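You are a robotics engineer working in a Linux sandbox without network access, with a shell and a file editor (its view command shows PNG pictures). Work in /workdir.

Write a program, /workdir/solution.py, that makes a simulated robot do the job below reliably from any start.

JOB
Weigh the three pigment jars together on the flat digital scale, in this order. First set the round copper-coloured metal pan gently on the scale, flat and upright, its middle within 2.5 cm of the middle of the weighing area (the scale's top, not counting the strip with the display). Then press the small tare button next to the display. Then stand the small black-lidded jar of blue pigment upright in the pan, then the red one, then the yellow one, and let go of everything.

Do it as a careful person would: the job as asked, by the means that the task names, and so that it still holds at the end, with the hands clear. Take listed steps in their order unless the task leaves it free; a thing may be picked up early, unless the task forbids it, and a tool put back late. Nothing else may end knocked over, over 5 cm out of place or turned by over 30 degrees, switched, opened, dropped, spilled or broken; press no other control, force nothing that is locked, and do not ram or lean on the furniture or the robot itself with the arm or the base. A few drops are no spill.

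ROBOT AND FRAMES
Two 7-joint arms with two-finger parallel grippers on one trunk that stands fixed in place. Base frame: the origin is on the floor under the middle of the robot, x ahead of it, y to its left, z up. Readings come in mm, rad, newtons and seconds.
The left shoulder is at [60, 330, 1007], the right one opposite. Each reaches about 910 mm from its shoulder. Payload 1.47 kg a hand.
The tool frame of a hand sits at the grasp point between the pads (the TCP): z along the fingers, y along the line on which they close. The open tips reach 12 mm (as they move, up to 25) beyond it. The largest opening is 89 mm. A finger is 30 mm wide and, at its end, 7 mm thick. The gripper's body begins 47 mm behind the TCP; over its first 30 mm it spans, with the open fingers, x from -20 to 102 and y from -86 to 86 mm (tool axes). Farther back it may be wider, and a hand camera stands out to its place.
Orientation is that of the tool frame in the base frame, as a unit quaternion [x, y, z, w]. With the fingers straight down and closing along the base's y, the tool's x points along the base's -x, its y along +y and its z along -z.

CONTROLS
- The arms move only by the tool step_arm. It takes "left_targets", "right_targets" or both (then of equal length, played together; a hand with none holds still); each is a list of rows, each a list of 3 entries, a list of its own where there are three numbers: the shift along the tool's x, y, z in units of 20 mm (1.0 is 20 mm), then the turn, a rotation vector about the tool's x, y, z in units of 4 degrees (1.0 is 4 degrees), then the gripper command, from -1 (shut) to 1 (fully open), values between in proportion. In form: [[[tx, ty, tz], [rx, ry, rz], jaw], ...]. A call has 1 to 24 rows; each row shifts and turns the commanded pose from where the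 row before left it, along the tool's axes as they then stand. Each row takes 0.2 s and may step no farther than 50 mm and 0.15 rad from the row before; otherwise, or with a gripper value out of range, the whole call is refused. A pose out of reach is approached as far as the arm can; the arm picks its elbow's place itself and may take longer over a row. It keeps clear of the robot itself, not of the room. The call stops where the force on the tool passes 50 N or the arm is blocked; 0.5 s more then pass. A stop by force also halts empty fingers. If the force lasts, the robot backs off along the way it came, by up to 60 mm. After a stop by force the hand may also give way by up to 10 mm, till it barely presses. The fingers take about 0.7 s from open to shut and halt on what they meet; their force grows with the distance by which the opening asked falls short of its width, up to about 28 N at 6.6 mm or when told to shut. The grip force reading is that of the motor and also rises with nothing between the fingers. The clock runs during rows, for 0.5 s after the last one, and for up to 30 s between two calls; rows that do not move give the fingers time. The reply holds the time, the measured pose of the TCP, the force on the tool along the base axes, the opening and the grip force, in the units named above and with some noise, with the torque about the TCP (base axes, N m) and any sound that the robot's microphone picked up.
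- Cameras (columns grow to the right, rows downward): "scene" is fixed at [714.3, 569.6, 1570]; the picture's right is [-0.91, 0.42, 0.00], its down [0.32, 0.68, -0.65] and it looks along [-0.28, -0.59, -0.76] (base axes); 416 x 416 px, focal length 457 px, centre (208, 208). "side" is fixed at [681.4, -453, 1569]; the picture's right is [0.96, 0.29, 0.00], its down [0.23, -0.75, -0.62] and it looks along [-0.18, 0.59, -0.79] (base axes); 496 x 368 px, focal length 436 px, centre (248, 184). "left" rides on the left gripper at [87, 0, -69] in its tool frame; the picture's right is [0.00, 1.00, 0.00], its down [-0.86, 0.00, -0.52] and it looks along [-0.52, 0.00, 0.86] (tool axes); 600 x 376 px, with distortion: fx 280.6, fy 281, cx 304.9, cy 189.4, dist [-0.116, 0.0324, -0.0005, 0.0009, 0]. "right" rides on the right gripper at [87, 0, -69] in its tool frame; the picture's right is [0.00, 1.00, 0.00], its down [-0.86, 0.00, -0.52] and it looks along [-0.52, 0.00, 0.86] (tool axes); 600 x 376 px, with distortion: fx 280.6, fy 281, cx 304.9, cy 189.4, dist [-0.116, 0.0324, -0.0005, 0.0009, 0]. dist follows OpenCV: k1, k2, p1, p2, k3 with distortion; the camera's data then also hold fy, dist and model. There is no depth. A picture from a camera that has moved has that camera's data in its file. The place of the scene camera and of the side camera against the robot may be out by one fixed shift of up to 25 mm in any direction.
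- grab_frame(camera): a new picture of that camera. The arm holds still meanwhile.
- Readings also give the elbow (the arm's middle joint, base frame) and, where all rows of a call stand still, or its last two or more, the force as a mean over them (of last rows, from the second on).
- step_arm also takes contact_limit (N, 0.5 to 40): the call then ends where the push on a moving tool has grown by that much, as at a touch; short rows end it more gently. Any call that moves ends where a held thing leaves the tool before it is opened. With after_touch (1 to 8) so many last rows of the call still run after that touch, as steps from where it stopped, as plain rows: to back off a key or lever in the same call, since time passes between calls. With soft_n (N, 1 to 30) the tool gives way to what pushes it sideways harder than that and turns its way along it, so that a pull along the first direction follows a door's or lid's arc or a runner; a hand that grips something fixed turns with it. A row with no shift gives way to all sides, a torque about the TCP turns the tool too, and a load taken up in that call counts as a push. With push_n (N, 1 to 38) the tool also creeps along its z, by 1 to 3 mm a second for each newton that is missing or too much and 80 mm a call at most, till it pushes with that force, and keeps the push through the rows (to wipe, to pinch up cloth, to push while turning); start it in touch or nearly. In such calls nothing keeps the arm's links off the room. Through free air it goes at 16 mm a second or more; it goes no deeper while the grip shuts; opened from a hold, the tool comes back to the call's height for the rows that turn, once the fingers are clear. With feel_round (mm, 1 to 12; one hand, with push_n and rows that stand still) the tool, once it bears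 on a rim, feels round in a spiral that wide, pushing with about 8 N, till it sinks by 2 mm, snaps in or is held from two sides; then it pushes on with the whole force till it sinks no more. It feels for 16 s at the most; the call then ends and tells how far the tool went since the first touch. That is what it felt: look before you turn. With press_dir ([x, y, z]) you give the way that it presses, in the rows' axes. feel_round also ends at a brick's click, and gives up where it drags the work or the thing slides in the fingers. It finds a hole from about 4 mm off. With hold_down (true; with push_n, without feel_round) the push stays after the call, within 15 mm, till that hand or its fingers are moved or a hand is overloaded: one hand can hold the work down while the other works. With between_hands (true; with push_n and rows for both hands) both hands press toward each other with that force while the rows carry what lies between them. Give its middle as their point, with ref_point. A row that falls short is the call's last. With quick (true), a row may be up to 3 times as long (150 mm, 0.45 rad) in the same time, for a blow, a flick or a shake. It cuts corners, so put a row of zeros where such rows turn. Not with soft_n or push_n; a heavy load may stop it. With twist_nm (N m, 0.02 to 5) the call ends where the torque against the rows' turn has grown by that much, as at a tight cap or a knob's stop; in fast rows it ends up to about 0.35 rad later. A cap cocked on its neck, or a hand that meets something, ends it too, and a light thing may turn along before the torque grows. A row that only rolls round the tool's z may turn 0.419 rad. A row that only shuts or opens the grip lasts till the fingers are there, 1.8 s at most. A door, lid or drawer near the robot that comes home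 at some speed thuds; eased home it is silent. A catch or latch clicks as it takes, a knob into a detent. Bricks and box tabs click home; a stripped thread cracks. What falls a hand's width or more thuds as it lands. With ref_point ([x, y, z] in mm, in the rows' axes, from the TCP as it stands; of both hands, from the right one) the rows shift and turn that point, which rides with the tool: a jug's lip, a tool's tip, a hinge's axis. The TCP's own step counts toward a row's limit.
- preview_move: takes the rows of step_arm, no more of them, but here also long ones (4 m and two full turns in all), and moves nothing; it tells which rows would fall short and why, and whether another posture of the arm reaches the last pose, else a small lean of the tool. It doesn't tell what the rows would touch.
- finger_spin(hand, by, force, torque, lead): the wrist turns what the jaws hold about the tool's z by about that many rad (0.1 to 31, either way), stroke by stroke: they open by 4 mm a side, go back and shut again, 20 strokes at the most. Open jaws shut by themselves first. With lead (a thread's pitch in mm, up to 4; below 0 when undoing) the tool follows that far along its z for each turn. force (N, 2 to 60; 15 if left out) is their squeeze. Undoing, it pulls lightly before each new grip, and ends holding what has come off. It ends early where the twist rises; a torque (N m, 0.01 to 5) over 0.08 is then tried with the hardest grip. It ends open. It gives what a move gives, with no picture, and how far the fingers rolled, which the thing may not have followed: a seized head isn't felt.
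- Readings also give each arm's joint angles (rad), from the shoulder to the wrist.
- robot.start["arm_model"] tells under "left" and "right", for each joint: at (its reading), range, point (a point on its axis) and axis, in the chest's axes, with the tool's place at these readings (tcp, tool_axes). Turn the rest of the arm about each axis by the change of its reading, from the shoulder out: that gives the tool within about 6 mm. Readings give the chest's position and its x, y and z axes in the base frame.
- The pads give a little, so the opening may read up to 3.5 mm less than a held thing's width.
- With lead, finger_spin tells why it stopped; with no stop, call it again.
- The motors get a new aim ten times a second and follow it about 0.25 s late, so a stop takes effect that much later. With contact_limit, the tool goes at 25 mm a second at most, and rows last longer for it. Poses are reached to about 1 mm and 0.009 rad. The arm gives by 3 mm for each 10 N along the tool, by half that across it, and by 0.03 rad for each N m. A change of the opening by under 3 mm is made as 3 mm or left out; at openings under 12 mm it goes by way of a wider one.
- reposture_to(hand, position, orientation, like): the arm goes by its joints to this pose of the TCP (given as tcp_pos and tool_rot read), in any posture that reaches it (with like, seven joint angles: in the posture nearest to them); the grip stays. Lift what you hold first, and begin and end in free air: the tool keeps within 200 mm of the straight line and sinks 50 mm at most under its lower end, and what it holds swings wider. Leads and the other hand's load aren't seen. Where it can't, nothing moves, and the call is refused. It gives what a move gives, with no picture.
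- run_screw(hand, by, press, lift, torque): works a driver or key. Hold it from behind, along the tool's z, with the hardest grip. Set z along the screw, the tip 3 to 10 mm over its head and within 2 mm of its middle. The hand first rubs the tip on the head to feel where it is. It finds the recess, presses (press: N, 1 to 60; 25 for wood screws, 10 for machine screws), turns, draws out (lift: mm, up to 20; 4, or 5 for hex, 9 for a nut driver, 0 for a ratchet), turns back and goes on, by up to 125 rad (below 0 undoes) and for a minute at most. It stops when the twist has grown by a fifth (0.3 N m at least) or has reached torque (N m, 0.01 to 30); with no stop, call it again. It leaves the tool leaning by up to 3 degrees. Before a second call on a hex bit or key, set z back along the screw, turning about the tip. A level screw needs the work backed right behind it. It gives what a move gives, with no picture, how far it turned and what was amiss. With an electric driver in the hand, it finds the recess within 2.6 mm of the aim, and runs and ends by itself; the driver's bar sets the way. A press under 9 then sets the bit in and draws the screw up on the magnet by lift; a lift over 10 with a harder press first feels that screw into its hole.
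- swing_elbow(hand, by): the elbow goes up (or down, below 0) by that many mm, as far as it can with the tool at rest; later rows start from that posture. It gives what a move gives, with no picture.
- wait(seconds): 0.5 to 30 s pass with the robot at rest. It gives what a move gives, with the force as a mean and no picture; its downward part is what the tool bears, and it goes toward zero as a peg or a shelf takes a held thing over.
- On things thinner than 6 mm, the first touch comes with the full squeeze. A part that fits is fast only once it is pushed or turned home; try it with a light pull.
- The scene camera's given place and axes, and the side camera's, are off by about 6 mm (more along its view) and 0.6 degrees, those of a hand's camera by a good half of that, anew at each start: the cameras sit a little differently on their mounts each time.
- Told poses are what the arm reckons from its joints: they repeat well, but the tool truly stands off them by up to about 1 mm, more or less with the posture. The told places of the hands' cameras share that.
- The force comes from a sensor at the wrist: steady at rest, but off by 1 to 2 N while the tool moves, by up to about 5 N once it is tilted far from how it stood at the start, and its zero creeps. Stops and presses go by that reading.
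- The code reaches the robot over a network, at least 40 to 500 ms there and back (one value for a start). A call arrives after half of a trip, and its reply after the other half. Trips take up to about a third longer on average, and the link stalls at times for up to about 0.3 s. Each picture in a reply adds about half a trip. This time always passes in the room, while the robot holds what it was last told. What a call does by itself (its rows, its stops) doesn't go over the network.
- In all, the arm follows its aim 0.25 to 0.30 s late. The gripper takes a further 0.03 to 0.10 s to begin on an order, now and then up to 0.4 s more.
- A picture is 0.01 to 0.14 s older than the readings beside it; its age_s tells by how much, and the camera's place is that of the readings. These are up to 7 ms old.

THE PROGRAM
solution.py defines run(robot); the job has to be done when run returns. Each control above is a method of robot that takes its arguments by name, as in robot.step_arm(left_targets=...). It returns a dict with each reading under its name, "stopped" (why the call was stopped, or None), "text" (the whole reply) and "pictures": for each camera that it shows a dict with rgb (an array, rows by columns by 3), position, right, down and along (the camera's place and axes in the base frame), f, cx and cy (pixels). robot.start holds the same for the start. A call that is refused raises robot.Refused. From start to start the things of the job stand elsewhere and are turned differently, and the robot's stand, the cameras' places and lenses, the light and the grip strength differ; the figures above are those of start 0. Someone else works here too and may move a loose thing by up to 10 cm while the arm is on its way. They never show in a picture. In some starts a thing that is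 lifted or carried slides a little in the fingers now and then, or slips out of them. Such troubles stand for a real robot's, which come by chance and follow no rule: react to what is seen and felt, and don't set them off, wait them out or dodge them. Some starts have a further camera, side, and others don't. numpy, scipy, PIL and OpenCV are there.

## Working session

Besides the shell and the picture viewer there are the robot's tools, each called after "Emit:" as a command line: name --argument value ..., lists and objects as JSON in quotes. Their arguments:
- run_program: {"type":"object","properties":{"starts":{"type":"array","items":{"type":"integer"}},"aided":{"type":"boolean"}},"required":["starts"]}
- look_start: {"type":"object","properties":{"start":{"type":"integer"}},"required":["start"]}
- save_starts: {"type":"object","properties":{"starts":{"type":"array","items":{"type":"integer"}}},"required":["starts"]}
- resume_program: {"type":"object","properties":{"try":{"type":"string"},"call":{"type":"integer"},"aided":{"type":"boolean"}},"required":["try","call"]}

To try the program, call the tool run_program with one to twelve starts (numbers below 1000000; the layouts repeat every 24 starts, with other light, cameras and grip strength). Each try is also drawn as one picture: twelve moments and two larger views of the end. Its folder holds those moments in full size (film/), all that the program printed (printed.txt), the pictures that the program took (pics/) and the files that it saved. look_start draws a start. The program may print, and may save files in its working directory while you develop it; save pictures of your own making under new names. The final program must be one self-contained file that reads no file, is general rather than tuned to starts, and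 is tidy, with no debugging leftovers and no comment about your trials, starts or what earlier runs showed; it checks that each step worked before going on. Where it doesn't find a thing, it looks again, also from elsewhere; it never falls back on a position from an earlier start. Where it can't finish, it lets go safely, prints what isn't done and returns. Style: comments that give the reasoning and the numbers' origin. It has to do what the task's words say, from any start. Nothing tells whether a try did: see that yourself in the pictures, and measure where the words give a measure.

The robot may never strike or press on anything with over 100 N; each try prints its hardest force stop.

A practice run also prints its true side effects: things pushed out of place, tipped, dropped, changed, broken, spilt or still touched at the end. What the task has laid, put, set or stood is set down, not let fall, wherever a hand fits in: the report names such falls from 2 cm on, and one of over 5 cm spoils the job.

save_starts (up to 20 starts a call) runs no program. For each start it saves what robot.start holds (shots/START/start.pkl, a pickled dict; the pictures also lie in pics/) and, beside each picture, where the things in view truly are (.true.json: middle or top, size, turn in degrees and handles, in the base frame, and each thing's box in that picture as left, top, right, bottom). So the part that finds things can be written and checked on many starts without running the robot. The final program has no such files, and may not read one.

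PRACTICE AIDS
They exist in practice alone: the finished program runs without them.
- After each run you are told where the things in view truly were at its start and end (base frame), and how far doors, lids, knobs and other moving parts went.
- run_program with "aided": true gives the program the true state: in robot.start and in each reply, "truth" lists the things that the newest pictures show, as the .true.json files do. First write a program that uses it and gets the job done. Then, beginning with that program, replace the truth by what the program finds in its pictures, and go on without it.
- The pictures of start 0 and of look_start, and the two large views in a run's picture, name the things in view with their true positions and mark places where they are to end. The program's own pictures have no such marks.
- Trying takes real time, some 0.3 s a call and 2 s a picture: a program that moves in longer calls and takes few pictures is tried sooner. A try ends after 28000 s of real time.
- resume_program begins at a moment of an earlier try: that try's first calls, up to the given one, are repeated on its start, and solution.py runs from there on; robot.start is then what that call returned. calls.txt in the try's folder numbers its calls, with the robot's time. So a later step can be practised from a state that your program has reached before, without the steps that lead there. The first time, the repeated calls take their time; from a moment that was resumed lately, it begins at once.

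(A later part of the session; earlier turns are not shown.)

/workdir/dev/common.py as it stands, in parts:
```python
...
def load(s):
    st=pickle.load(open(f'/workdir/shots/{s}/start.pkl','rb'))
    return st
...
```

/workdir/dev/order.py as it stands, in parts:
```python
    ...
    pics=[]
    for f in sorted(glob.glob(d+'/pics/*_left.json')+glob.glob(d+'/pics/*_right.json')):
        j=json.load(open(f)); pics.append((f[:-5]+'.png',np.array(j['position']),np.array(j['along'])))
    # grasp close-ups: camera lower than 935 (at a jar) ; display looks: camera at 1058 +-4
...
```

View /workdir/dev/a.png

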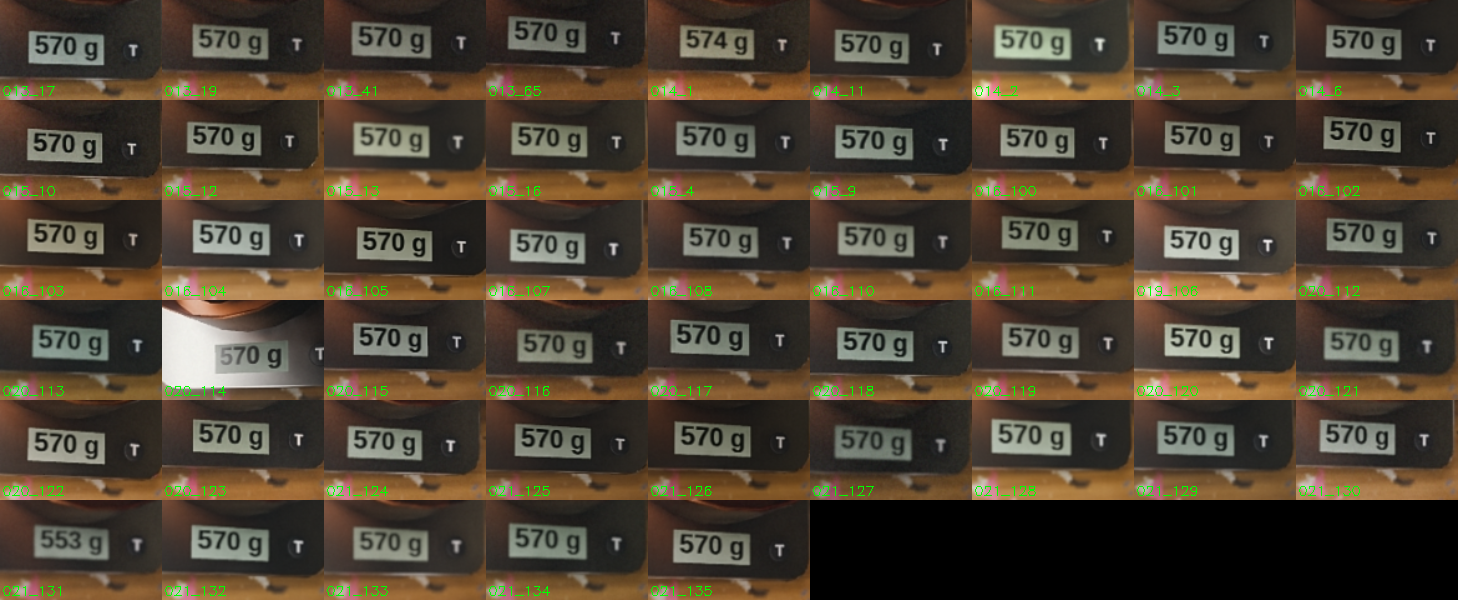

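```bash
cd /workdir; tail -14 runs/021_start131/calls.txt; cp solution.py dev/final_021.py; cmp solution.py runs/021_start131/solution.py && echo same
cat > solution.py <<'E'
def run(robot):
    for i in range(10):
        r = robot.grab_frame(camera="right")
        if i in (0, 4, 9):
            print(round(r["t"], 1), [(t["centre"], t.get("tilt")) for t in r.get("truth", []) if t["name"] in ("pigment jar", "warmer pan") and "centre" in t])
        robot.wait(seconds=0.5 + 0.13 * i)
E
```

```text
157 298.8 s step_arm
158 300.0 s step_arm
159 300.1 s grab_frame
160 301.1 s step_arm
161 305.9 s step_arm
162 308.6 s step_arm
163 309.8 s step_arm
164 312.0 s step_arm
165 312.1 s grab_frame
166 313.5 s step_arm
167 318.8 s step_arm
168 318.9 s grab_frame
169 324.5 s step_arm
170 325.5 s step_arm
same
```

Emit:
resume_program --try "021_start131" --call 168 --aided true

```text
start 131: the program crashed; ended at 319 s after 1 calls; force stops 0; side effects: none; picture: runs/022_start131/film.png
truly, at the start (base frame, mm): warmer pan middle [324.0, -99.0, 810.0], turned -48.0 degrees; kitchen scale pan top [668.0, -205.0, 798.0], turned -90.0 degrees; kitchen scale tare button middle [564.0, -260.0, 799.0], slid to -0.0 (shut 0.0, open 2.0); pigment jar middle [544.0, -10.0, 816.0], turned -53.0 degrees; warmer pan top [324.0, -99.0, 786.0], turned -48.0 degrees; pigment jar middle [532.0, 227.0, 816.0], turned 117.0 degrees; pigment jar middle [691.0, 142.0, 816.0], turned -7.0 degrees; flat brush middle [359.0, 125.0, 892.0], turned -69.0 degrees; round brush middle [368.0, 134.0, 887.0], turned -68.0 degrees; flat brush middle [346.0, 130.0, 878.0], turned -71.0 degrees; brush tin middle [350.0, 150.0, 842.0], turned 90.0 degrees; kitchen scale middle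 [650.0, -205.0, 789.0], turned -90.0 degrees; mixing bowl middle [450.0, -475.0, 806.0], turned 90.0 degrees
truly, at the end (base frame, mm): warmer pan middle [664.0, -204.0, 828.0], turned -48.0 degrees; kitchen scale pan top [668.0, -205.0, 798.0], turned -90.0 degrees; kitchen scale tare button middle [564.0, -260.0, 799.0], slid to -0.0 (shut 0.0, open 2.0); pigment jar middle [707.0, -196.0, 840.0], turned -53.0 degrees; warmer pan top [664.0, -204.0, 804.0], turned -48.0 degrees; pigment jar middle [652.0, -243.0, 840.0], turned 116.0 degrees; pigment jar middle [636.0, -172.0, 840.0], turned -107.0 degrees; kitchen scale middle [650.0, -205.0, 789.0], turned -90.0 degrees; mixing bowl middle [450.0, -475.0, 806.0], turned 90.0 degrees; flat brush middle [359.0, 125.0, 892.0], turned -69.0 degrees; round brush middle [368.0, 134.0, 887.0], turned -68.0 degrees; flat brush middle [346.0, 130.0, 878.0], turned -71.0 degrees; paint taboret middle [527.0, -237.0, 432.0], turned -86.0 degrees; brush tin middle [350.0, 150.0, 842.0], turned 90.0 degrees; paint tube middle [681.0, -545.0, 792.0], turned -177.0 degrees
truly, parts that move: kitchen scale tare button slides from 0 (shut) to 2 (open) mm: -0 at the start, -0 to 2 on the way, -0 at the end
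Traceback (most recent call last):
  File "solution.py", line 5, in run
    print(round(r["t"], 1), [(t["centre"], t.get("tilt")) for t in r.get("truth", []) if t["name"] in ("pigment jar", "warmer pan") and "centre" in t])
                ~^^^^^
KeyError: 't'
```

```bash
cd /workdir; cat > solution.py <<'E'
def run(robot):
    for i in range(10):
        r = robot.grab_frame(camera="right")
        if i in (0, 4, 9):
            print([(t["centre"], t.get("tilt")) for t in r.get("truth", []) if t["name"] in ("pigment jar", "warmer pan") and "centre" in t])
        robot.wait(seconds=0.5 + 0.13 * i)
E
```

```text
(no output)
```

Emit:
resume_program --try "021_start131" --call 168 --aided true

```text
start 131: the program ran to its end; ended at 337 s after 20 calls; force stops 0; side effects: none; picture: runs/023_start131/film.png
truly, at the start (base frame, mm): warmer pan middle [324.0, -99.0, 810.0], turned -48.0 degrees; kitchen scale pan top [668.0, -205.0, 798.0], turned -90.0 degrees; kitchen scale tare button middle [564.0, -260.0, 799.0], slid to -0.0 (shut 0.0, open 2.0); pigment jar middle [544.0, -10.0, 816.0], turned -53.0 degrees; warmer pan top [324.0, -99.0, 786.0], turned -48.0 degrees; pigment jar middle [532.0, 227.0, 816.0], turned 117.0 degrees; pigment jar middle [691.0, 142.0, 816.0], turned -7.0 degrees; flat brush middle [359.0, 125.0, 892.0], turned -69.0 degrees; round brush middle [368.0, 134.0, 887.0], turned -68.0 degrees; flat brush middle [346.0, 130.0, 878.0], turned -71.0 degrees; brush tin middle [350.0, 150.0, 842.0], turned 90.0 degrees; kitchen scale middle [650.0, -205.0, 789.0], turned -90.0 degrees; mixing bowl middle [450.0, -475.0, 806.0], turned 90.0 degrees
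truly, at the end (base frame, mm): warmer pan middle [664.0, -204.0, 828.0], turned -48.0 degrees; kitchen scale pan top [668.0, -205.0, 798.0], turned -90.0 degrees; kitchen scale tare button middle [564.0, -260.0, 799.0], slid to -0.0 (shut 0.0, open 2.0); pigment jar middle [707.0, -196.0, 840.0], turned -53.0 degrees; warmer pan top [664.0, -204.0, 804.0], turned -48.0 degrees; pigment jar middle [652.0, -243.0, 840.0], turned 116.0 degrees; pigment jar middle [636.0, -172.0, 840.0], turned -107.0 degrees; kitchen scale middle [650.0, -205.0, 789.0], turned -90.0 degrees; mixing bowl middle [450.0, -475.0, 806.0], turned 90.0 degrees; flat brush middle [359.0, 125.0, 892.0], turned -69.0 degrees; round brush middle [368.0, 134.0, 887.0], turned -68.0 degrees; flat brush middle [346.0, 130.0, 878.0], turned -71.0 degrees; paint taboret middle [527.0, -237.0, 432.0], turned -86.0 degrees; brush tin middle [350.0, 150.0, 842.0], turned 90.0 degrees; paint tube middle [681.0, -545.0, 792.0], turned -177.0 degrees
truly, parts that move: kitchen scale tare button slides from 0 (shut) to 2 (open) mm: -0 at the start, -0 to -0 on the way, -0 at the end
[([664.0, -204.0, 828.0], 0), ([707.0, -196.0, 840.0], 0), ([652.0, -243.0, 840.0], 0), ([636.0, -172.0, 840.0], 0)]
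[([664.0, -204.0, 828.0], 0), ([707.0, -196.0, 840.0], 0), ([652.0, -243.0, 840.0], 0), ([636.0, -172.0, 840.0], 0)]
[([664.0, -204.0, 828.0], 0), ([707.0, -196.0, 840.0], 0), ([652.0, -243.0, 840.0], 0), ([636.0, -172.0, 840.0], 0)]
```

```bash
cd /workdir; cp dev/final_021.py solution.py; cd dev; python3 - <<'E'
import glob,json,numpy as np,cv2
d=sorted(glob.glob('/workdir/runs/023_*'))[-1]
fs=sorted(glob.glob(d+'/pics/*_right.png'))[-11:]
tiles=[]
for f in fs:
    im=cv2.imread(f); c=np.ascontiguousarray(np.rot90(im[130:260,305:385])); c=cv2.resize(c,(162,100)); cv2.putText(c,f[-13:-4],(2,95),0,0.45,(0,255,0),1); tiles.append(c)
while len(tiles)%6: tiles.append(tiles[0]*0)
cv2.imwrite('a.png',np.vstack([np.hstack(tiles[i:i+6]) for i in range(0,len(tiles),6)]))
E
```

```text
(no output)
```

View /workdir/dev/a.png

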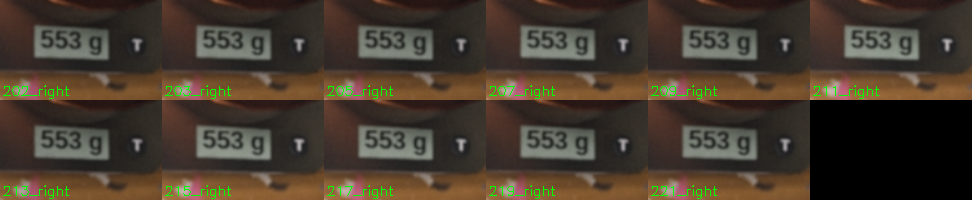

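```bash
cd /workdir; python3 - <<'E'
import glob,json,numpy as np
from scipy.spatial.transform import Rotation as R
d='runs/021_start131'
g=[l.split()[0] for l in open(d+'/calls.txt') if 'grab' in l]
fs=[f for f in sorted(glob.glob(d+'/pics/*.json')) if '000_' not in f]
print(list(zip(g,[f[-14:-5].split('/')[-1] for f in fs]))[-22:])
j=json.load(open(fs[-1])); y=np.array(j['right']); a=np.array(j['along']); dn=np.array(j['down'])
x=-0.518*a-0.855*dn; z=0.855*a-0.518*dn
tcp=np.array(j['position'])-87*x+69*z; q=R.from_matrix(np.c_[x,y,z]).as_quat()
open('solution.py','w').write(f'''
def run(robot):
    robot.step_arm(right_targets=[[[0,0,-1],[0,0,0],1]]*4)
    robot.reposture_to(hand="right", position={tcp.round(1).tolist()}, orientation={q.round(4).tolist()})
    for i in range(3):
        robot.grab_frame(camera="right"); robot.wait(seconds=1.0)
''')
E
cat solution.py
```

```text
[('52', '065_right'), ('54', '068_right'), ('76', '093_right'), ('82', '101_right'), ('85', '104_right'), ('94', '115_right'), ('97', '119_right'), ('99', '121_right'), ('105', '128_right'), ('111', '135_right'), ('115', '140_left'), ('117', '142_left'), ('128', '155_left'), ('132', '160_right'), ('134', '162_right'), ('141', '170_right'), ('147', '177_right'), ('150', '180_right'), ('152', '182_right'), ('159', '190_right'), ('165', '197_right'), ('168', '200_right')]

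def run(robot):
    robot.step_arm(right_targets=[[[0,0,-1],[0,0,0],1]]*4)
    robot.reposture_to(hand="right", position=[518.8, -201.9, 967.1], orientation=[0.7004, 0.7012, 0.0929, -0.0954])
    for i in range(3):
        robot.grab_frame(camera="right"); robot.wait(seconds=1.0)
```

Emit:
resume_program --try "021_start131" --call 111

```text
start 131: the program ran to its end; ended at 206 s after 8 calls; force stops 0; side effects: none; picture: runs/024_start131/film.png
truly, at the start (base frame, mm): warmer pan middle [324.0, -99.0, 810.0], turned -48.0 degrees; kitchen scale pan top [668.0, -205.0, 798.0], turned -90.0 degrees; kitchen scale tare button middle [564.0, -260.0, 799.0], slid to -0.0 (shut 0.0, open 2.0); pigment jar middle [544.0, -10.0, 816.0], turned -53.0 degrees; warmer pan top [324.0, -99.0, 786.0], turned -48.0 degrees; pigment jar middle [532.0, 227.0, 816.0], turned 117.0 degrees; pigment jar middle [691.0, 142.0, 816.0], turned -7.0 degrees; flat brush middle [359.0, 125.0, 892.0], turned -69.0 degrees; round brush middle [368.0, 134.0, 887.0], turned -68.0 degrees; flat brush middle [346.0, 130.0, 878.0], turned -71.0 degrees; brush tin middle [350.0, 150.0, 842.0], turned 90.0 degrees; kitchen scale middle [650.0, -205.0, 789.0], turned -90.0 degrees; mixing bowl middle [450.0, -475.0, 806.0], turned 90.0 degrees
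truly, at the end (base frame, mm): warmer pan middle [664.0, -204.0, 828.0], turned -48.0 degrees; kitchen scale pan top [668.0, -205.0, 798.0], turned -90.0 degrees; kitchen scale tare button middle [564.0, -260.0, 799.0], slid to -0.0 (shut 0.0, open 2.0); pigment jar middle [707.0, -196.0, 840.0], turned -53.0 degrees; warmer pan top [664.0, -204.0, 804.0], turned -48.0 degrees; pigment jar middle [532.0, 227.0, 816.0], turned 117.0 degrees; pigment jar middle [691.0, 142.0, 816.0], turned -7.0 degrees; kitchen scale middle [650.0, -205.0, 789.0], turned -90.0 degrees; mixing bowl middle [450.0, -475.0, 806.0], turned 90.0 degrees; flat brush middle [359.0, 125.0, 892.0], turned -69.0 degrees; round brush middle [368.0, 134.0, 887.0], turned -68.0 degrees; flat brush middle [346.0, 130.0, 878.0], turned -71.0 degrees; paint taboret middle [527.0, -237.0, 432.0], turned -86.0 degrees; brush tin middle [350.0, 150.0, 842.0], turned 90.0 degrees; paint tube middle [681.0, -545.0, 792.0], turned -177.0 degrees
truly, parts that move: kitchen scale tare button slides from 0 (shut) to 2 (open) mm: -0 at the start, -0 to 2 on the way, -0 at the end
```

Emit:
resume_program --try "021_start131" --call 147

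```text
start 131: the program ran to its end; ended at 285 s after 8 calls; force stops 0; side effects: none; picture: runs/025_start131/film.png
truly, at the start (base frame, mm): warmer pan middle [324.0, -99.0, 810.0], turned -48.0 degrees; kitchen scale pan top [668.0, -205.0, 798.0], turned -90.0 degrees; kitchen scale tare button middle [564.0, -260.0, 799.0], slid to -0.0 (shut 0.0, open 2.0); pigment jar middle [544.0, -10.0, 816.0], turned -53.0 degrees; warmer pan top [324.0, -99.0, 786.0], turned -48.0 degrees; pigment jar middle [532.0, 227.0, 816.0], turned 117.0 degrees; pigment jar middle [691.0, 142.0, 816.0], turned -7.0 degrees; flat brush middle [359.0, 125.0, 892.0], turned -69.0 degrees; round brush middle [368.0, 134.0, 887.0], turned -68.0 degrees; flat brush middle [346.0, 130.0, 878.0], turned -71.0 degrees; brush tin middle [350.0, 150.0, 842.0], turned 90.0 degrees; kitchen scale middle [650.0, -205.0, 789.0], turned -90.0 degrees; mixing bowl middle [450.0, -475.0, 806.0], turned 90.0 degrees
truly, at the end (base frame, mm): warmer pan middle [664.0, -204.0, 828.0], turned -48.0 degrees; kitchen scale pan top [668.0, -205.0, 798.0], turned -90.0 degrees; kitchen scale tare button middle [564.0, -260.0, 799.0], slid to -0.0 (shut 0.0, open 2.0); pigment jar middle [707.0, -196.0, 840.0], turned -53.0 degrees; warmer pan top [664.0, -204.0, 804.0], turned -48.0 degrees; pigment jar middle [652.0, -243.0, 840.0], turned 116.0 degrees; pigment jar middle [691.0, 142.0, 816.0], turned -7.0 degrees; kitchen scale middle [650.0, -205.0, 789.0], turned -90.0 degrees; mixing bowl middle [450.0, -475.0, 806.0], turned 90.0 degrees; flat brush middle [359.0, 125.0, 892.0], turned -69.0 degrees; round brush middle [368.0, 134.0, 887.0], turned -68.0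 degrees; flat brush middle [346.0, 130.0, 878.0], turned -71.0 degrees; paint taboret middle [527.0, -237.0, 432.0], turned -86.0 degrees; brush tin middle [350.0, 150.0, 842.0], turned 90.0 degrees; paint tube middle [681.0, -545.0, 792.0], turned -177.0 degrees
truly, parts that move: kitchen scale tare button slides from 0 (shut) to 2 (open) mm: -0 at the start, -0 to -0 on the way, -0 at the end
```

```bash
cd /workdir; cp dev/final_021.py solution.py; cd dev; python3 - <<'E'
import glob,json,numpy as np,cv2
tiles=[]
for d in sorted(glob.glob('/workdir/runs/02[45]_*')):
  for f in sorted(glob.glob(d+'/pics/*_right.png'))[-3:]:
    im=cv2.imread(f); c=np.ascontiguousarray(np.rot90(im[130:260,305:385])); c=cv2.resize(c,(162,100)); cv2.putText(c,d[-12:-9]+' '+f[-13:-4],(2,95),0,0.45,(0,255,0),1); tiles.append(c)
cv2.imwrite('a.png',np.hstack(tiles))
E
```

```text
(no output)
```

View /workdir/dev/a.png

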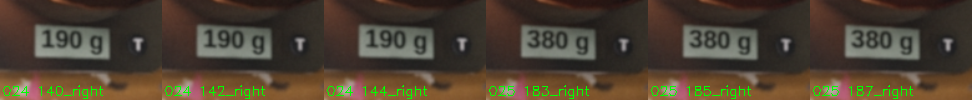

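```bash
cd /workdir; cmp solution.py runs/021_start131/solution.py && echo same
```

```text
same
```

Emit:
run_program --starts '[136,137,138,139,140,141,142,143,144,145,146,147]' --aided false

```text
start 136: the program ran to its end; ended at 364 s after 146 calls; force stops 0; side effects: none; picture: runs/026_start136/film.png
truly, at the start (base frame, mm): warmer pan middle [370.0, -57.0, 810.0], turned 155.0 degrees; kitchen scale pan top [699.0, -50.0, 798.0], turned -90.0 degrees; kitchen scale tare button middle [595.0, -105.0, 799.0], slid to -0.0 (shut 0.0, open 2.0); pigment jar middle [504.0, 183.0, 816.0], turned -147.0 degrees; warmer pan top [370.0, -57.0, 786.0], turned 155.0 degrees; pigment jar middle [563.0, 92.0, 816.0], turned 5.0 degrees; pigment jar middle [656.0, 322.0, 816.0], turned -136.0 degrees; flat brush middle [390.0, 280.0, 892.0], turned -69.0 degrees; round brush middle [398.0, 289.0, 887.0], turned -68.0 degrees; flat brush middle [377.0, 285.0, 878.0], turned -71.0 degrees; mixing bowl middle [481.0, -320.0, 806.0], turned 90.0 degrees; brush tin middle [381.0, 305.0, 842.0], turned 90.0 degrees; kitchen scale middle [681.0, -50.0, 789.0], turned -90.0 degrees; paint tube middle [712.0, -390.0, 792.0], turned -177.0 degrees
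truly, at the end (base frame, mm): warmer pan middle [697.0, -51.0, 828.0], turned 135.0 degrees; kitchen scale pan top [699.0, -50.0, 798.0], turned -90.0 degrees; kitchen scale tare button middle [595.0, -105.0, 799.0], slid to -0.0 (shut 0.0, open 2.0); pigment jar middle [694.0, -91.0, 840.0], turned -171.0 degrees; warmer pan top [697.0, -51.0, 804.0], turned 135.0 degrees; pigment jar middle [664.0, -24.0, 840.0], turned 5.0 degrees; pigment jar middle [734.0, -35.0, 840.0], turned -117.0 degrees; round brush middle [398.0, 289.0, 887.0], turned -68.0 degrees; flat brush middle [390.0, 280.0, 892.0], turned -69.0 degrees; flat brush middle [377.0, 285.0, 878.0], turned -71.0 degrees; brush tin middle [381.0, 305.0, 842.0], turned 90.0 degrees; mixing bowl middle [481.0, -320.0, 806.0], turned 90.0 degrees
truly, parts that move: kitchen scale tare button slides from 0 (shut) to 2 (open) mm: -0 at the start, -0 to 2 on the way, -0 at the end
All done.

start 137: the program ran to its end; ended at 341 s after 150 calls; force stops 0; side effects: none; picture: runs/026_start137/film.png
truly, at the start (base frame, mm): warmer pan middle [325.0, -119.0, 810.0], turned 129.0 degrees; kitchen scale pan top [668.0, -158.0, 798.0], turned -90.0 degrees; kitchen scale tare button middle [564.0, -213.0, 799.0], slid to -0.0 (shut 0.0, open 2.0); pigment jar middle [599.0, 211.0, 816.0], turned 178.0 degrees; warmer pan top [325.0, -119.0, 786.0], turned 129.0 degrees; pigment jar middle [531.0, 72.0, 816.0], turned 127.0 degrees; pigment jar middle [746.0, 127.0, 816.0], turned -70.0 degrees; flat brush middle [359.0, 172.0, 892.0], turned -69.0 degrees; round brush middle [367.0, 181.0, 887.0], turned -68.0 degrees; flat brush middle [346.0, 177.0, 878.0], turned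 -71.0 degrees; brush tin middle [350.0, 197.0, 842.0], turned 90.0 degrees; mixing bowl middle [450.0, -428.0, 806.0], turned 90.0 degrees; kitchen scale middle [650.0, -158.0, 789.0], turned -90.0 degrees
truly, at the end (base frame, mm): warmer pan middle [666.0, -160.0, 828.0], turned 128.0 degrees; kitchen scale pan top [668.0, -158.0, 798.0], turned -90.0 degrees; pigment jar middle [637.0, -130.0, 840.0], turned -162.0 degrees; warmer pan top [666.0, -160.0, 804.0], turned 128.0 degrees; pigment jar middle [658.0, -199.0, 840.0], turned 126.0 degrees; pigment jar middle [705.0, -148.0, 840.0], turned -71.0 degrees; mixing bowl middle [450.0, -428.0, 806.0], turned 90.0 degrees; round brush middle [367.0, 181.0, 887.0], turned -68.0 degrees; flat brush middle [359.0, 172.0, 892.0], turned -69.0 degrees; flat brush middle [346.0, 177.0, 878.0], turned -71.0 degrees; brush tin middle [350.0, 197.0, 842.0], turned 90.0 degrees; paint tube middle [681.0, -498.0, 792.0], turned -177.0 degrees
truly, parts that move: kitchen scale tare button slides from 0 (shut) to 2 (open) mm: -0 at the start, -0 to 2 on the way, -0 at the end
All done.

start 138: the program ran to its end; ended at 270 s after 134 calls; force stops 0; side effects: none; picture: runs/026_start138/film.png
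truly, at the start (base frame, mm): warmer pan middle [307.0, -34.0, 810.0], turned 72.0 degrees; kitchen scale pan top [668.0, -1.0, 798.0], turned -90.0 degrees; kitchen scale tare button middle [564.0, -56.0, 799.0], slid to -0.0 (shut 0.0, open 2.0); pigment jar middle [365.0, 207.0, 816.0], turned -146.0 degrees; warmer pan top [307.0, -34.0, 786.0], turned 72.0 degrees; pigment jar middle [630.0, 185.0, 816.0], turned 157.0 degrees; pigment jar middle [681.0, 422.0, 816.0], turned -10.0 degrees; flat brush middle [359.0, 329.0, 892.0], turned -69.0 degrees; round brush middle [368.0, 338.0, 887.0], turned -68.0 degrees; flat brush middle [346.0, 334.0, 878.0], turned -71.0 degrees; brush tin middle [350.0, 354.0, 842.0], turned 90.0 degrees; mixing bowl middle [450.0, -271.0, 806.0], turned 90.0 degrees; kitchen scale middle [650.0, -1.0, 789.0], turned -90.0 degrees; paint tube middle [681.0, -341.0, 792.0], turned -177.0 degrees; paint tube middle [686.0, -411.0, 792.0], turned 177.0 degrees
truly, at the end (base frame, mm): warmer pan middle [669.0, 1.0, 828.0], turned 91.0 degrees; kitchen scale pan top [668.0, -1.0, 798.0], turned -90.0 degrees; kitchen scale tare button middle [564.0, -56.0, 799.0], slid to -0.0 (shut 0.0, open 2.0); pigment jar middle [668.0, -39.0, 840.0], turned -86.0 degrees; warmer pan top [669.0, 1.0, 804.0], turned 91.0 degrees; pigment jar middle [635.0, 24.0, 840.0], turned 157.0 degrees; pigment jar middle [705.0, 18.0, 840.0], turned -49.0 degrees; flat brush middle [359.0, 329.0, 892.0], turned -69.0 degrees; round brush middle [368.0, 338.0, 887.0], turned -68.0 degrees; flat brush middle [346.0, 334.0, 878.0], turned -71.0 degrees; brush tin middle [350.0, 354.0, 842.0], turned 90.0 degrees; mixing bowl middle [450.0, -271.0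, 806.0], turned 90.0 degrees; paint tube middle [686.0, -411.0, 792.0], turned 177.0 degrees
truly, parts that move: kitchen scale tare button slides from 0 (shut) to 2 (open) mm: -0 at the start, -0 to 2 on the way, -0 at the end
All done.

start 139: the program ran to its end; ended at 409 s after 179 calls; force stops 0; side effects: none; picture: runs/026_start139/film.png
truly, at the start (base frame, mm): warmer pan middle [340.0, -29.0, 810.0], turned 101.0 degrees; kitchen scale pan top [706.0, -100.0, 798.0], turned -90.0 degrees; kitchen scale tare button middle [602.0, -155.0, 799.0], slid to -0.0 (shut 0.0, open 2.0); pigment jar middle [581.0, 278.0, 816.0], turned -130.0 degrees; warmer pan top [340.0, -29.0, 786.0], turned 101.0 degrees; pigment jar middle [558.0, 129.0, 816.0], turned 0.0 degrees; pigment jar middle [756.0, 154.0, 816.0], turned -18.0 degrees; flat brush middle [397.0, 230.0, 892.0], turned -69.0 degrees; round brush middle [406.0, 239.0, 887.0], turned -68.0 degrees; flat brush middle [384.0, 235.0, 878.0], turned -71.0 degrees; brush tin middle [388.0, 255.0, 842.0], turned 90.0 degrees; mixing bowl middle [488.0, -370.0, 806.0], turned 90.0 degrees; kitchen scale middle [688.0, -100.0, 789.0], turned -90.0 degrees
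truly, at the end (base frame, mm): warmer pan middle [707.0, -102.0, 828.0], turned 78.0 degrees; kitchen scale pan top [706.0, -100.0, 798.0], turned -90.0 degrees; kitchen scale tare button middle [602.0, -155.0, 799.0], slid to -0.0 (shut 0.0, open 2.0); pigment jar middle [677.0, -76.0, 840.0], turned -55.0 degrees; warmer pan top [707.0, -102.0, 804.0], turned 78.0 degrees; pigment jar middle [703.0, -142.0, 840.0], turned 0.0 degrees; pigment jar middle [747.0, -89.0, 840.0], turned 65.0 degrees; round brush middle [406.0, 239.0, 887.0], turned -68.0 degrees; flat brush middle [397.0, 230.0, 892.0], turned -69.0 degrees; flat brush middle [384.0, 235.0, 878.0], turned -71.0 degrees; mixing bowl middle [488.0, -370.0, 806.0], turned 90.0 degrees; brush tin middle [388.0, 255.0, 842.0], turned 90.0 degrees
truly, parts that move: kitchen scale tare button slides from 0 (shut) to 2 (open) mm: -0 at the start, -0 to 2 on the way, -0 at the end
While standing the yellow jar in the pan: the yellow jar is not where it was expected.
All done.

start 140: the program ran to its end; ended at 298 s after 151 calls; force stops 0; side effects: none; picture: runs/026_start140/film.png
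truly, at the start (base frame, mm): warmer pan middle [391.0, -163.0, 810.0], turned 98.0 degrees; kitchen scale pan top [668.0, -102.0, 798.0], turned -90.0 degrees; kitchen scale tare button middle [564.0, -157.0, 799.0], slid to -0.0 (shut 0.0, open 2.0); pigment jar middle [375.0, 42.0, 816.0], turned 26.0 degrees; warmer pan top [391.0, -163.0, 786.0], turned 98.0 degrees; pigment jar middle [507.0, 107.0, 816.0], turned -156.0 degrees; pigment jar middle [636.0, 226.0, 816.0], turned 150.0 degrees; flat brush middle [359.0, 228.0, 892.0], turned -69.0 degrees; round brush middle [367.0, 237.0, 887.0], turned -68.0 degrees; flat brush middle [346.0, 233.0, 878.0], turned -71.0 degrees; brush tin middle [350.0, 253.0, 842.0], turned 90.0 degrees; mixing bowl middle [450.0, -372.0, 806.0], turned 90.0 degrees; kitchen scale middle [650.0, -102.0, 789.0], turned -90.0 degrees; paint tube middle [681.0, -442.0, 792.0], turned -177.0 degrees
truly, at the end (base frame, mm): warmer pan middle [667.0, -102.0, 828.0], turned 68.0 degrees; kitchen scale pan top [668.0, -102.0, 798.0], turned -90.0 degrees; kitchen scale tare button middle [564.0, -157.0, 799.0], slid to -0.0 (shut 0.0, open 2.0); pigment jar middle [707.0, -89.0, 840.0], turned 35.0 degrees; warmer pan top [667.0, -102.0, 804.0], turned 68.0 degrees; pigment jar middle [661.0, -139.0, 840.0], turned -156.0 degrees; pigment jar middle [637.0, -74.0, 840.0], turned 151.0 degrees; round brush middle [367.0, 237.0, 887.0], turned -68.0 degrees; flat brush middle [359.0, 228.0, 892.0], turned -69.0 degrees; mixing bowl middle [450.0, -372.0, 806.0], turned 90.0 degrees; flat brush middle [346.0, 233.0, 878.0], turned -71.0 degrees; brush tin middle [350.0, 253.0, 842.0], turned 90.0 degrees; paint tube middle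 [681.0, -442.0, 792.0], turned -177.0 degrees; paint tube middle [686.0, -512.0, 792.0], turned 177.0 degrees
truly, parts that move: kitchen scale tare button slides from 0 (shut) to 2 (open) mm: -0 at the start, -0 to 2 on the way, -0 at the end
While standing the blue jar in the pan: the blue jar is not where it was expected.
All done.

start 141: the program ran to its end; ended at 374 s after 158 calls; force stops 0; side effects: none; picture: runs/026_start141/film.png
truly, at the start (base frame, mm): warmer pan middle [409.0, -18.0, 810.0], turned 113.0 degrees; kitchen scale pan top [703.0, -150.0, 798.0], turned -90.0 degrees; kitchen scale tare button middle [599.0, -205.0, 799.0], slid to -0.0 (shut 0.0, open 2.0); pigment jar middle [663.0, 121.0, 816.0], turned -78.0 degrees; warmer pan top [409.0, -18.0, 786.0], turned 113.0 degrees; pigment jar middle [815.0, 82.0, 816.0], turned 69.0 degrees; pigment jar middle [746.0, 196.0, 816.0], turned -10.0 degrees; flat brush middle [394.0, 180.0, 892.0], turned -69.0 degrees; round brush middle [402.0, 189.0, 887.0], turned -68.0 degrees; flat brush middle [381.0, 185.0, 878.0], turned -71.0 degrees; brush tin middle [385.0, 205.0, 842.0], turned 90.0 degrees; mixing bowl middle [485.0, -420.0, 806.0], turned 90.0 degrees; kitchen scale middle [685.0, -150.0, 789.0], turned -90.0 degrees
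truly, at the end (base frame, mm): warmer pan middle [703.0, -150.0, 828.0], turned 110.0 degrees; kitchen scale pan top [703.0, -150.0, 798.0], turned -90.0 degrees; kitchen scale tare button middle [599.0, -205.0, 799.0], slid to -0.0 (shut 0.0, open 2.0); pigment jar middle [743.0, -139.0, 840.0], turned -108.0 degrees; warmer pan top [703.0, -150.0, 804.0], turned 110.0 degrees; pigment jar middle [694.0, -190.0, 840.0], turned 89.0 degrees; pigment jar middle [673.0, -119.0, 840.0], turned -10.0 degrees; mixing bowl middle [485.0, -420.0, 806.0], turned 90.0 degrees; round brush middle [402.0, 189.0, 887.0], turned -68.0 degrees; flat brush middle [394.0, 180.0, 892.0], turned -69.0 degrees; flat brush middle [381.0, 185.0, 878.0], turned -71.0 degrees; brush tin middle [385.0, 205.0, 842.0], turned 90.0 degrees
truly, parts that move: kitchen scale tare button slides from 0 (shut) to 2 (open) mm: -0 at the start, -0 to 2 on the way, -0 at the end
While standing the red jar in the pan: the red jar is not where it was expected.
All done.

start 142: the program ran to its end; ended at 270 s after 122 calls; force stops 0; side effects: none; picture: runs/026_start142/film.png
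truly, at the start (base frame, mm): warmer pan middle [471.0, -336.0, 810.0], turned -90.0 degrees; kitchen scale pan top [718.0, -290.0, 798.0], turned -90.0 degrees; kitchen scale tare button middle [614.0, -345.0, 799.0], slid to -0.0 (shut 0.0, open 2.0); pigment jar middle [383.0, -93.0, 816.0], turned -48.0 degrees; warmer pan top [471.0, -336.0, 786.0], turned -90.0 degrees; pigment jar middle [643.0, -146.0, 816.0], turned -86.0 degrees; pigment jar middle [527.0, 113.0, 816.0], turned -86.0 degrees; flat brush middle [409.0, 40.0, 892.0], turned -69.0 degrees; round brush middle [418.0, 49.0, 887.0], turned -68.0 degrees; flat brush middle [396.0, 45.0, 878.0], turned -71.0 degrees; brush tin middle [400.0, 65.0, 842.0], turned 90.0 degrees; mixing bowl middle [500.0, -560.0, 806.0], turned 90.0 degrees; kitchen scale middle [700.0, -290.0, 789.0], turned -90.0 degrees; paint tube middle [731.0, -630.0, 792.0], turned -177.0 degrees
truly, at the end (base frame, mm): warmer pan middle [719.0, -291.0, 828.0], turned -85.0 degrees; kitchen scale pan top [718.0, -290.0, 798.0], turned -90.0 degrees; kitchen scale tare button middle [614.0, -345.0, 799.0], slid to -0.0 (shut 0.0, open 2.0); pigment jar middle [760.0, -290.0, 840.0], turned -57.0 degrees; warmer pan top [719.0, -291.0, 804.0], turned -85.0 degrees; pigment jar middle [701.0, -326.0, 840.0], turned -106.0 degrees; pigment jar middle [700.0, -254.0, 840.0], turned -85.0 degrees; mixing bowl middle [500.0, -560.0, 806.0], turned 90.0 degrees
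truly, parts that move: kitchen scale tare button slides from 0 (shut) to 2 (open) mm: -0 at the start, -0 to 2 on the way, -0 at the end
All done.

start 143: the program ran to its end; ended at 365 s after 158 calls; force stops 0; side effects: none; picture: runs/026_start143/film.png
truly, at the start (base frame, mm): warmer pan middle [372.0, -269.0, 810.0], turned 65.0 degrees; kitchen scale pan top [668.0, -238.0, 798.0], turned -90.0 degrees; kitchen scale tare button middle [564.0, -293.0, 799.0], slid to -0.0 (shut 0.0, open 2.0); pigment jar middle [410.0, -71.0, 816.0], turned -50.0 degrees; warmer pan top [372.0, -269.0, 786.0], turned 65.0 degrees; pigment jar middle [782.0, -3.0, 816.0], turned -161.0 degrees; pigment jar middle [687.0, 99.0, 816.0], turned -78.0 degrees; flat brush middle [359.0, 92.0, 892.0], turned -69.0 degrees; round brush middle [368.0, 101.0, 887.0], turned -68.0 degrees; mixing bowl middle [450.0, -508.0, 806.0], turned 90.0 degrees; flat brush middle [346.0, 97.0, 878.0], turned -71.0 degrees; brush tin middle [350.0, 117.0, 842.0], turned 90.0 degrees; kitchen scale middle [650.0, -238.0, 789.0], turned -90.0 degrees; paint tube middle [681.0, -578.0, 792.0], turned -177.0 degrees; paint tube middle [686.0, -648.0, 792.0], turned 177.0 degrees
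truly, at the end (base frame, mm): warmer pan middle [668.0, -240.0, 828.0], turned 70.0 degrees; kitchen scale pan top [668.0, -238.0, 798.0], turned -90.0 degrees; kitchen scale tare button middle [564.0, -293.0, 799.0], slid to -0.0 (shut 0.0, open 2.0); pigment jar middle [710.0, -234.0, 840.0], turned -9.0 degrees; warmer pan top [668.0, -240.0, 804.0], turned 70.0 degrees; pigment jar middle [654.0, -277.0, 840.0], turned -122.0 degrees; pigment jar middle [640.0, -206.0, 840.0], turned 179.0 degrees; mixing bowl middle [450.0, -508.0, 806.0], turned 90.0 degrees
truly, parts that move: kitchen scale tare button slides from 0 (shut) to 2 (open) mm: -0 at the start, -0 to 2 on the way, -0 at the end
While setting the pan on the scale: the pan has slid in the fingers.
All done.

start 144: the program ran to its end; ended at 364 s after 175 calls; force stops 0; side effects: none; picture: runs/026_start144/film.png
truly, at the start (base frame, mm): warmer pan middle [433.0, -115.0, 810.0], turned 95.0 degrees; kitchen scale pan top [718.0, -72.0, 798.0], turned -90.0 degrees; kitchen scale tare button middle [614.0, -127.0, 799.0], slid to -0.0 (shut 0.0, open 2.0); pigment jar middle [704.0, 207.0, 816.0], turned 12.0 degrees; warmer pan top [433.0, -115.0, 786.0], turned 95.0 degrees; pigment jar middle [421.0, 66.0, 816.0], turned 177.0 degrees; pigment jar middle [548.0, 306.0, 816.0], turned -27.0 degrees; flat brush middle [409.0, 258.0, 892.0], turned -69.0 degrees; round brush middle [418.0, 267.0, 887.0], turned -68.0 degrees; flat brush middle [396.0, 263.0, 878.0], turned -71.0 degrees; brush tin middle [400.0, 283.0, 842.0], turned 90.0 degrees; mixing bowl middle [500.0, -342.0, 806.0], turned 90.0 degrees; kitchen scale middle [700.0, -72.0, 789.0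], turned -90.0 degrees
truly, at the end (base frame, mm): warmer pan middle [719.0, -77.0, 828.0], turned 95.0 degrees; kitchen scale pan top [718.0, -72.0, 798.0], turned -90.0 degrees; kitchen scale tare button middle [614.0, -127.0, 799.0], slid to -0.0 (shut 0.0, open 2.0); pigment jar middle [686.0, -51.0, 840.0], turned 34.0 degrees; warmer pan top [719.0, -77.0, 804.0], turned 95.0 degrees; pigment jar middle [758.0, -64.0, 840.0], turned -175.0 degrees; pigment jar middle [714.0, -116.0, 840.0], turned -61.0 degrees; round brush middle [418.0, 267.0, 887.0], turned -68.0 degrees; flat brush middle [409.0, 258.0, 892.0], turned -69.0 degrees; flat brush middle [396.0, 263.0, 878.0], turned -71.0 degrees; brush tin middle [400.0, 283.0, 842.0], turned 90.0 degrees; mixing bowl middle [500.0, -342.0, 806.0], turned 90.0 degrees
truly, parts that move: kitchen scale tare button slides from 0 (shut) to 2 (open) mm: -0 at the start, -0 to 2 on the way, -0 at the end
While standing the yellow jar in the pan: the yellow jar is not where it was expected.
All done.

start 145: the program ran to its end; ended at 275 s after 131 calls; force stops 0; side effects: none; picture: runs/026_start145/film.png
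truly, at the start (base frame, mm): warmer pan middle [338.0, -215.0, 810.0], turned -16.0 degrees; kitchen scale pan top [668.0, -182.0, 798.0], turned -90.0 degrees; kitchen scale tare button middle [564.0, -237.0, 799.0], slid to -0.0 (shut 0.0, open 2.0); pigment jar middle [504.0, 4.0, 816.0], turned 73.0 degrees; warmer pan top [338.0, -215.0, 786.0], turned -16.0 degrees; pigment jar middle [688.0, 25.0, 816.0], turned -75.0 degrees; pigment jar middle [525.0, 218.0, 816.0], turned 164.0 degrees; flat brush middle [359.0, 148.0, 892.0], turned -69.0 degrees; round brush middle [367.0, 157.0, 887.0], turned -68.0 degrees; flat brush middle [346.0, 153.0, 878.0], turned -71.0 degrees; brush tin middle [350.0, 173.0, 842.0], turned 90.0 degrees; mixing bowl middle [450.0, -452.0, 806.0], turned 90.0 degrees; kitchen scale middle [650.0, -182.0, 789.0], turned -90.0 degrees
truly, at the end (base frame, mm): warmer pan middle [668.0, -179.0, 828.0], turned -5.0 degrees; kitchen scale pan top [668.0, -182.0, 798.0], turned -90.0 degrees; kitchen scale tare button middle [564.0, -237.0, 799.0], slid to -0.0 (shut 0.0, open 2.0); pigment jar middle [707.0, -169.0, 840.0], turned 73.0 degrees; warmer pan top [668.0, -179.0, 804.0], turned -5.0 degrees; pigment jar middle [656.0, -218.0, 840.0], turned -44.0 degrees; pigment jar middle [639.0, -150.0, 840.0], turned -116.0 degrees; mixing bowl middle [450.0, -452.0, 806.0], turned 90.0 degrees; round brush middle [367.0, 157.0, 887.0], turned -68.0 degrees; flat brush middle [359.0, 148.0, 892.0], turned -69.0 degrees; flat brush middle [346.0, 153.0, 878.0], turned -71.0 degrees; paint tube middle [681.0, -522.0, 792.0], turned -177.0 degrees; brush tin middle [350.0, 173.0, 842.0], turned 90.0 degrees
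truly, parts that move: kitchen scale tare button slides from 0 (shut) to 2 (open) mm: -0 at the start, -0 to 2 on the way, -0 at the end
All done.

start 146: the program ran to its end; ended at 326 s after 156 calls; force stops 0; side effects: none; picture: runs/026_start146/film.png
truly, at the start (base frame, mm): warmer pan middle [342.0, -154.0, 810.0], turned 59.0 degrees; kitchen scale pan top [667.0, -150.0, 798.0], turned -90.0 degrees; kitchen scale tare button middle [563.0, -205.0, 799.0], slid to -0.0 (shut 0.0, open 2.0); pigment jar middle [638.0, 116.0, 816.0], turned 149.0 degrees; warmer pan top [342.0, -154.0, 786.0], turned 59.0 degrees; pigment jar middle [637.0, 257.0, 816.0], turned 113.0 degrees; pigment jar middle [493.0, 152.0, 816.0], turned -170.0 degrees; flat brush middle [358.0, 180.0, 892.0], turned -69.0 degrees; round brush middle [366.0, 189.0, 887.0], turned -68.0 degrees; flat brush middle [345.0, 185.0, 878.0], turned -71.0 degrees; brush tin middle [349.0, 205.0, 842.0], turned 90.0 degrees; mixing bowl middle [449.0, -420.0, 806.0], turned 90.0 degrees; kitchen scale middle [649.0, -150.0, 789.0], turned -90.0 degrees
truly, at the end (base frame, mm): warmer pan middle [671.0, -148.0, 828.0], turned 55.0 degrees; kitchen scale pan top [667.0, -150.0, 798.0], turned -90.0 degrees; kitchen scale tare button middle [563.0, -205.0, 799.0], slid to -0.0 (shut 0.0, open 2.0); pigment jar middle [711.0, -136.0, 840.0], turned 151.0 degrees; warmer pan top [671.0, -148.0, 804.0], turned 55.0 degrees; pigment jar middle [640.0, -118.0, 840.0], turned 128.0 degrees; pigment jar middle [663.0, -187.0, 840.0], turned -147.0 degrees; mixing bowl middle [449.0, -420.0, 806.0], turned 90.0 degrees; round brush middle [366.0, 189.0, 887.0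], turned -68.0 degrees; flat brush middle [358.0, 180.0, 892.0], turned -69.0 degrees; flat brush middle [345.0, 185.0, 878.0], turned -71.0 degrees; brush tin middle [349.0, 205.0, 842.0], turned 90.0 degrees; paint tube middle [680.0, -490.0, 792.0], turned -177.0 degrees; paint tube middle [685.0, -560.0, 792.0], turned 177.0 degrees
truly, parts that move: kitchen scale tare button slides from 0 (shut) to 2 (open) mm: -0 at the start, -0 to 2 on the way, -0 at the end
While standing the blue jar in the pan: the blue jar is not where it was expected.
All done.

start 147: the program ran to its end; ended at 253 s after 128 calls; force stops 0; side effects: none; picture: runs/026_start147/film.png
truly, at the start (base frame, mm): warmer pan middle [344.0, -45.0, 810.0], turned 21.0 degrees; kitchen scale pan top [668.0, -6.0, 798.0], turned -90.0 degrees; kitchen scale tare button middle [564.0, -61.0, 799.0], slid to -0.0 (shut 0.0, open 2.0); pigment jar middle [436.0, 143.0, 816.0], turned 11.0 degrees; warmer pan top [344.0, -45.0, 786.0], turned 21.0 degrees; pigment jar middle [719.0, 217.0, 816.0], turned 131.0 degrees; pigment jar middle [589.0, 155.0, 816.0], turned -167.0 degrees; flat brush middle [359.0, 324.0, 892.0], turned -69.0 degrees; round brush middle [368.0, 333.0, 887.0], turned -68.0 degrees; flat brush middle [346.0, 329.0, 878.0], turned -71.0 degrees; brush tin middle [350.0, 349.0, 842.0], turned 90.0 degrees; mixing bowl middle [450.0, -276.0, 806.0], turned 90.0 degrees; kitchen scale middle [650.0, -6.0, 789.0], turned -90.0 degrees; paint tube middle [681.0, -346.0, 792.0], turned -177.0 degrees
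truly, at the end (base frame, mm): warmer pan middle [668.0, -6.0, 828.0], turned 3.0 degrees; kitchen scale pan top [668.0, -6.0, 798.0], turned -90.0 degrees; kitchen scale tare button middle [564.0, -61.0, 799.0], slid to -0.0 (shut 0.0, open 2.0); pigment jar middle [667.0, -44.0, 840.0], turned 21.0 degrees; warmer pan top [668.0, -6.0, 804.0], turned 3.0 degrees; pigment jar middle [632.0, 15.0, 840.0], turned 131.0 degrees; pigment jar middle [703.0, 16.0, 840.0], turned -147.0 degrees; round brush middle [368.0, 333.0, 887.0], turned -68.0 degrees; flat brush middle [359.0, 324.0, 892.0], turned -69.0 degrees; flat brush middle [346.0, 329.0, 878.0], turned -71.0 degrees; brush tin middle [350.0, 349.0, 842.0], turned 90.0 degrees; mixing bowl middle [450.0, -276.0, 806.0], turned 90.0 degrees; paint tube middle [686.0, -416.0, 792.0], turned 177.0 degrees
truly, parts that move: kitchen scale tare button slides from 0 (shut) to 2 (open) mm: -0 at the start, -0 to 2 on the way, -0 at the end; paint taboret door turns from 0 (shut) to 100 (open) degrees: 0 at the start, 0 to 0 on the way, 0 at the end
All done.
```

```bash
cd /workdir/dev; cat > order2.py <<'E'
import sys,glob,json,numpy as np,cv2
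rows=[]
for d in sorted(glob.glob('/workdir/runs/'+sys.argv[1])):
    pics=[]
    for f in sorted(glob.glob(d+'/pics/*_left.json')+glob.glob(d+'/pics/*_right.json')):
        if '/000_' in f: continue
        j=json.load(open(f)); a=np.array(j['along']); dn=np.array(j['down']); x=-0.518*a-0.855*dn; z=0.855*a-0.518*dn
        pics.append((f[:-5]+'.png',np.array(j['position']),a,np.array(j['position'])-87*x+69*z))
    g=[p for p in pics if abs(p[3][2]-830)<4]
    t=[p for p in pics if abs(p[1][2]-1057)<7 and abs(p[2][0])<0.2 and abs(p[2][2]+0.96)<0.012]
    print(d[-3:],[p[3][:2].round().astype(int).tolist() for p in g])
    tiles=[]
    for p in t[:3]:
        im=cv2.imread(p[0]); c=im[130:260,305:385] if p[2][1]<0 else im[130:260,215:295][::-1,::-1]; tiles.append(cv2.resize(np.ascontiguousarray(np.rot90(c)),(130,80)))
    for p in g: tiles.append(cv2.resize(cv2.imread(p[0])[120:376,170:430],(80,80)))
    r=np.hstack(tiles); r=np.ascontiguousarray(np.pad(r,((0,2),(0,max(0,900-r.shape[1])),(0,0)))[:,:900])
    cv2.putText(r,d[-3:],(3,75),0,0.5,(0,255,0),1); rows.append(r)
cv2.imwrite('a.png',np.vstack(rows))
E
python3 order2.py '026_*'
```

```text
136 [[506, 183], [563, 92], [653, 321], [326, 107]]
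137 [[598, 211], [531, 73], [745, 127], [639, 30]]
138 [[363, 206], [630, 185], [683, 421]]
139 [[582, 280], [558, 128], [765, 78], [460, -10]]
140 [[326, 92], [507, 105], [632, 228]]
141 [[662, 121], [720, 77], [747, 198]]
142 [[382, -93], [642, -146], [526, 114]]
143 [[463, -198], [408, -71], [781, -5], [688, 97]]
144 [[702, 206], [420, 64], [580, 257], [529, 98]]
145 [[502, 4], [686, 25], [525, 220]]
146 [[681, 62], [635, 257], [494, 150]]
147 [[437, 144], [719, 216], [589, 154]]
```

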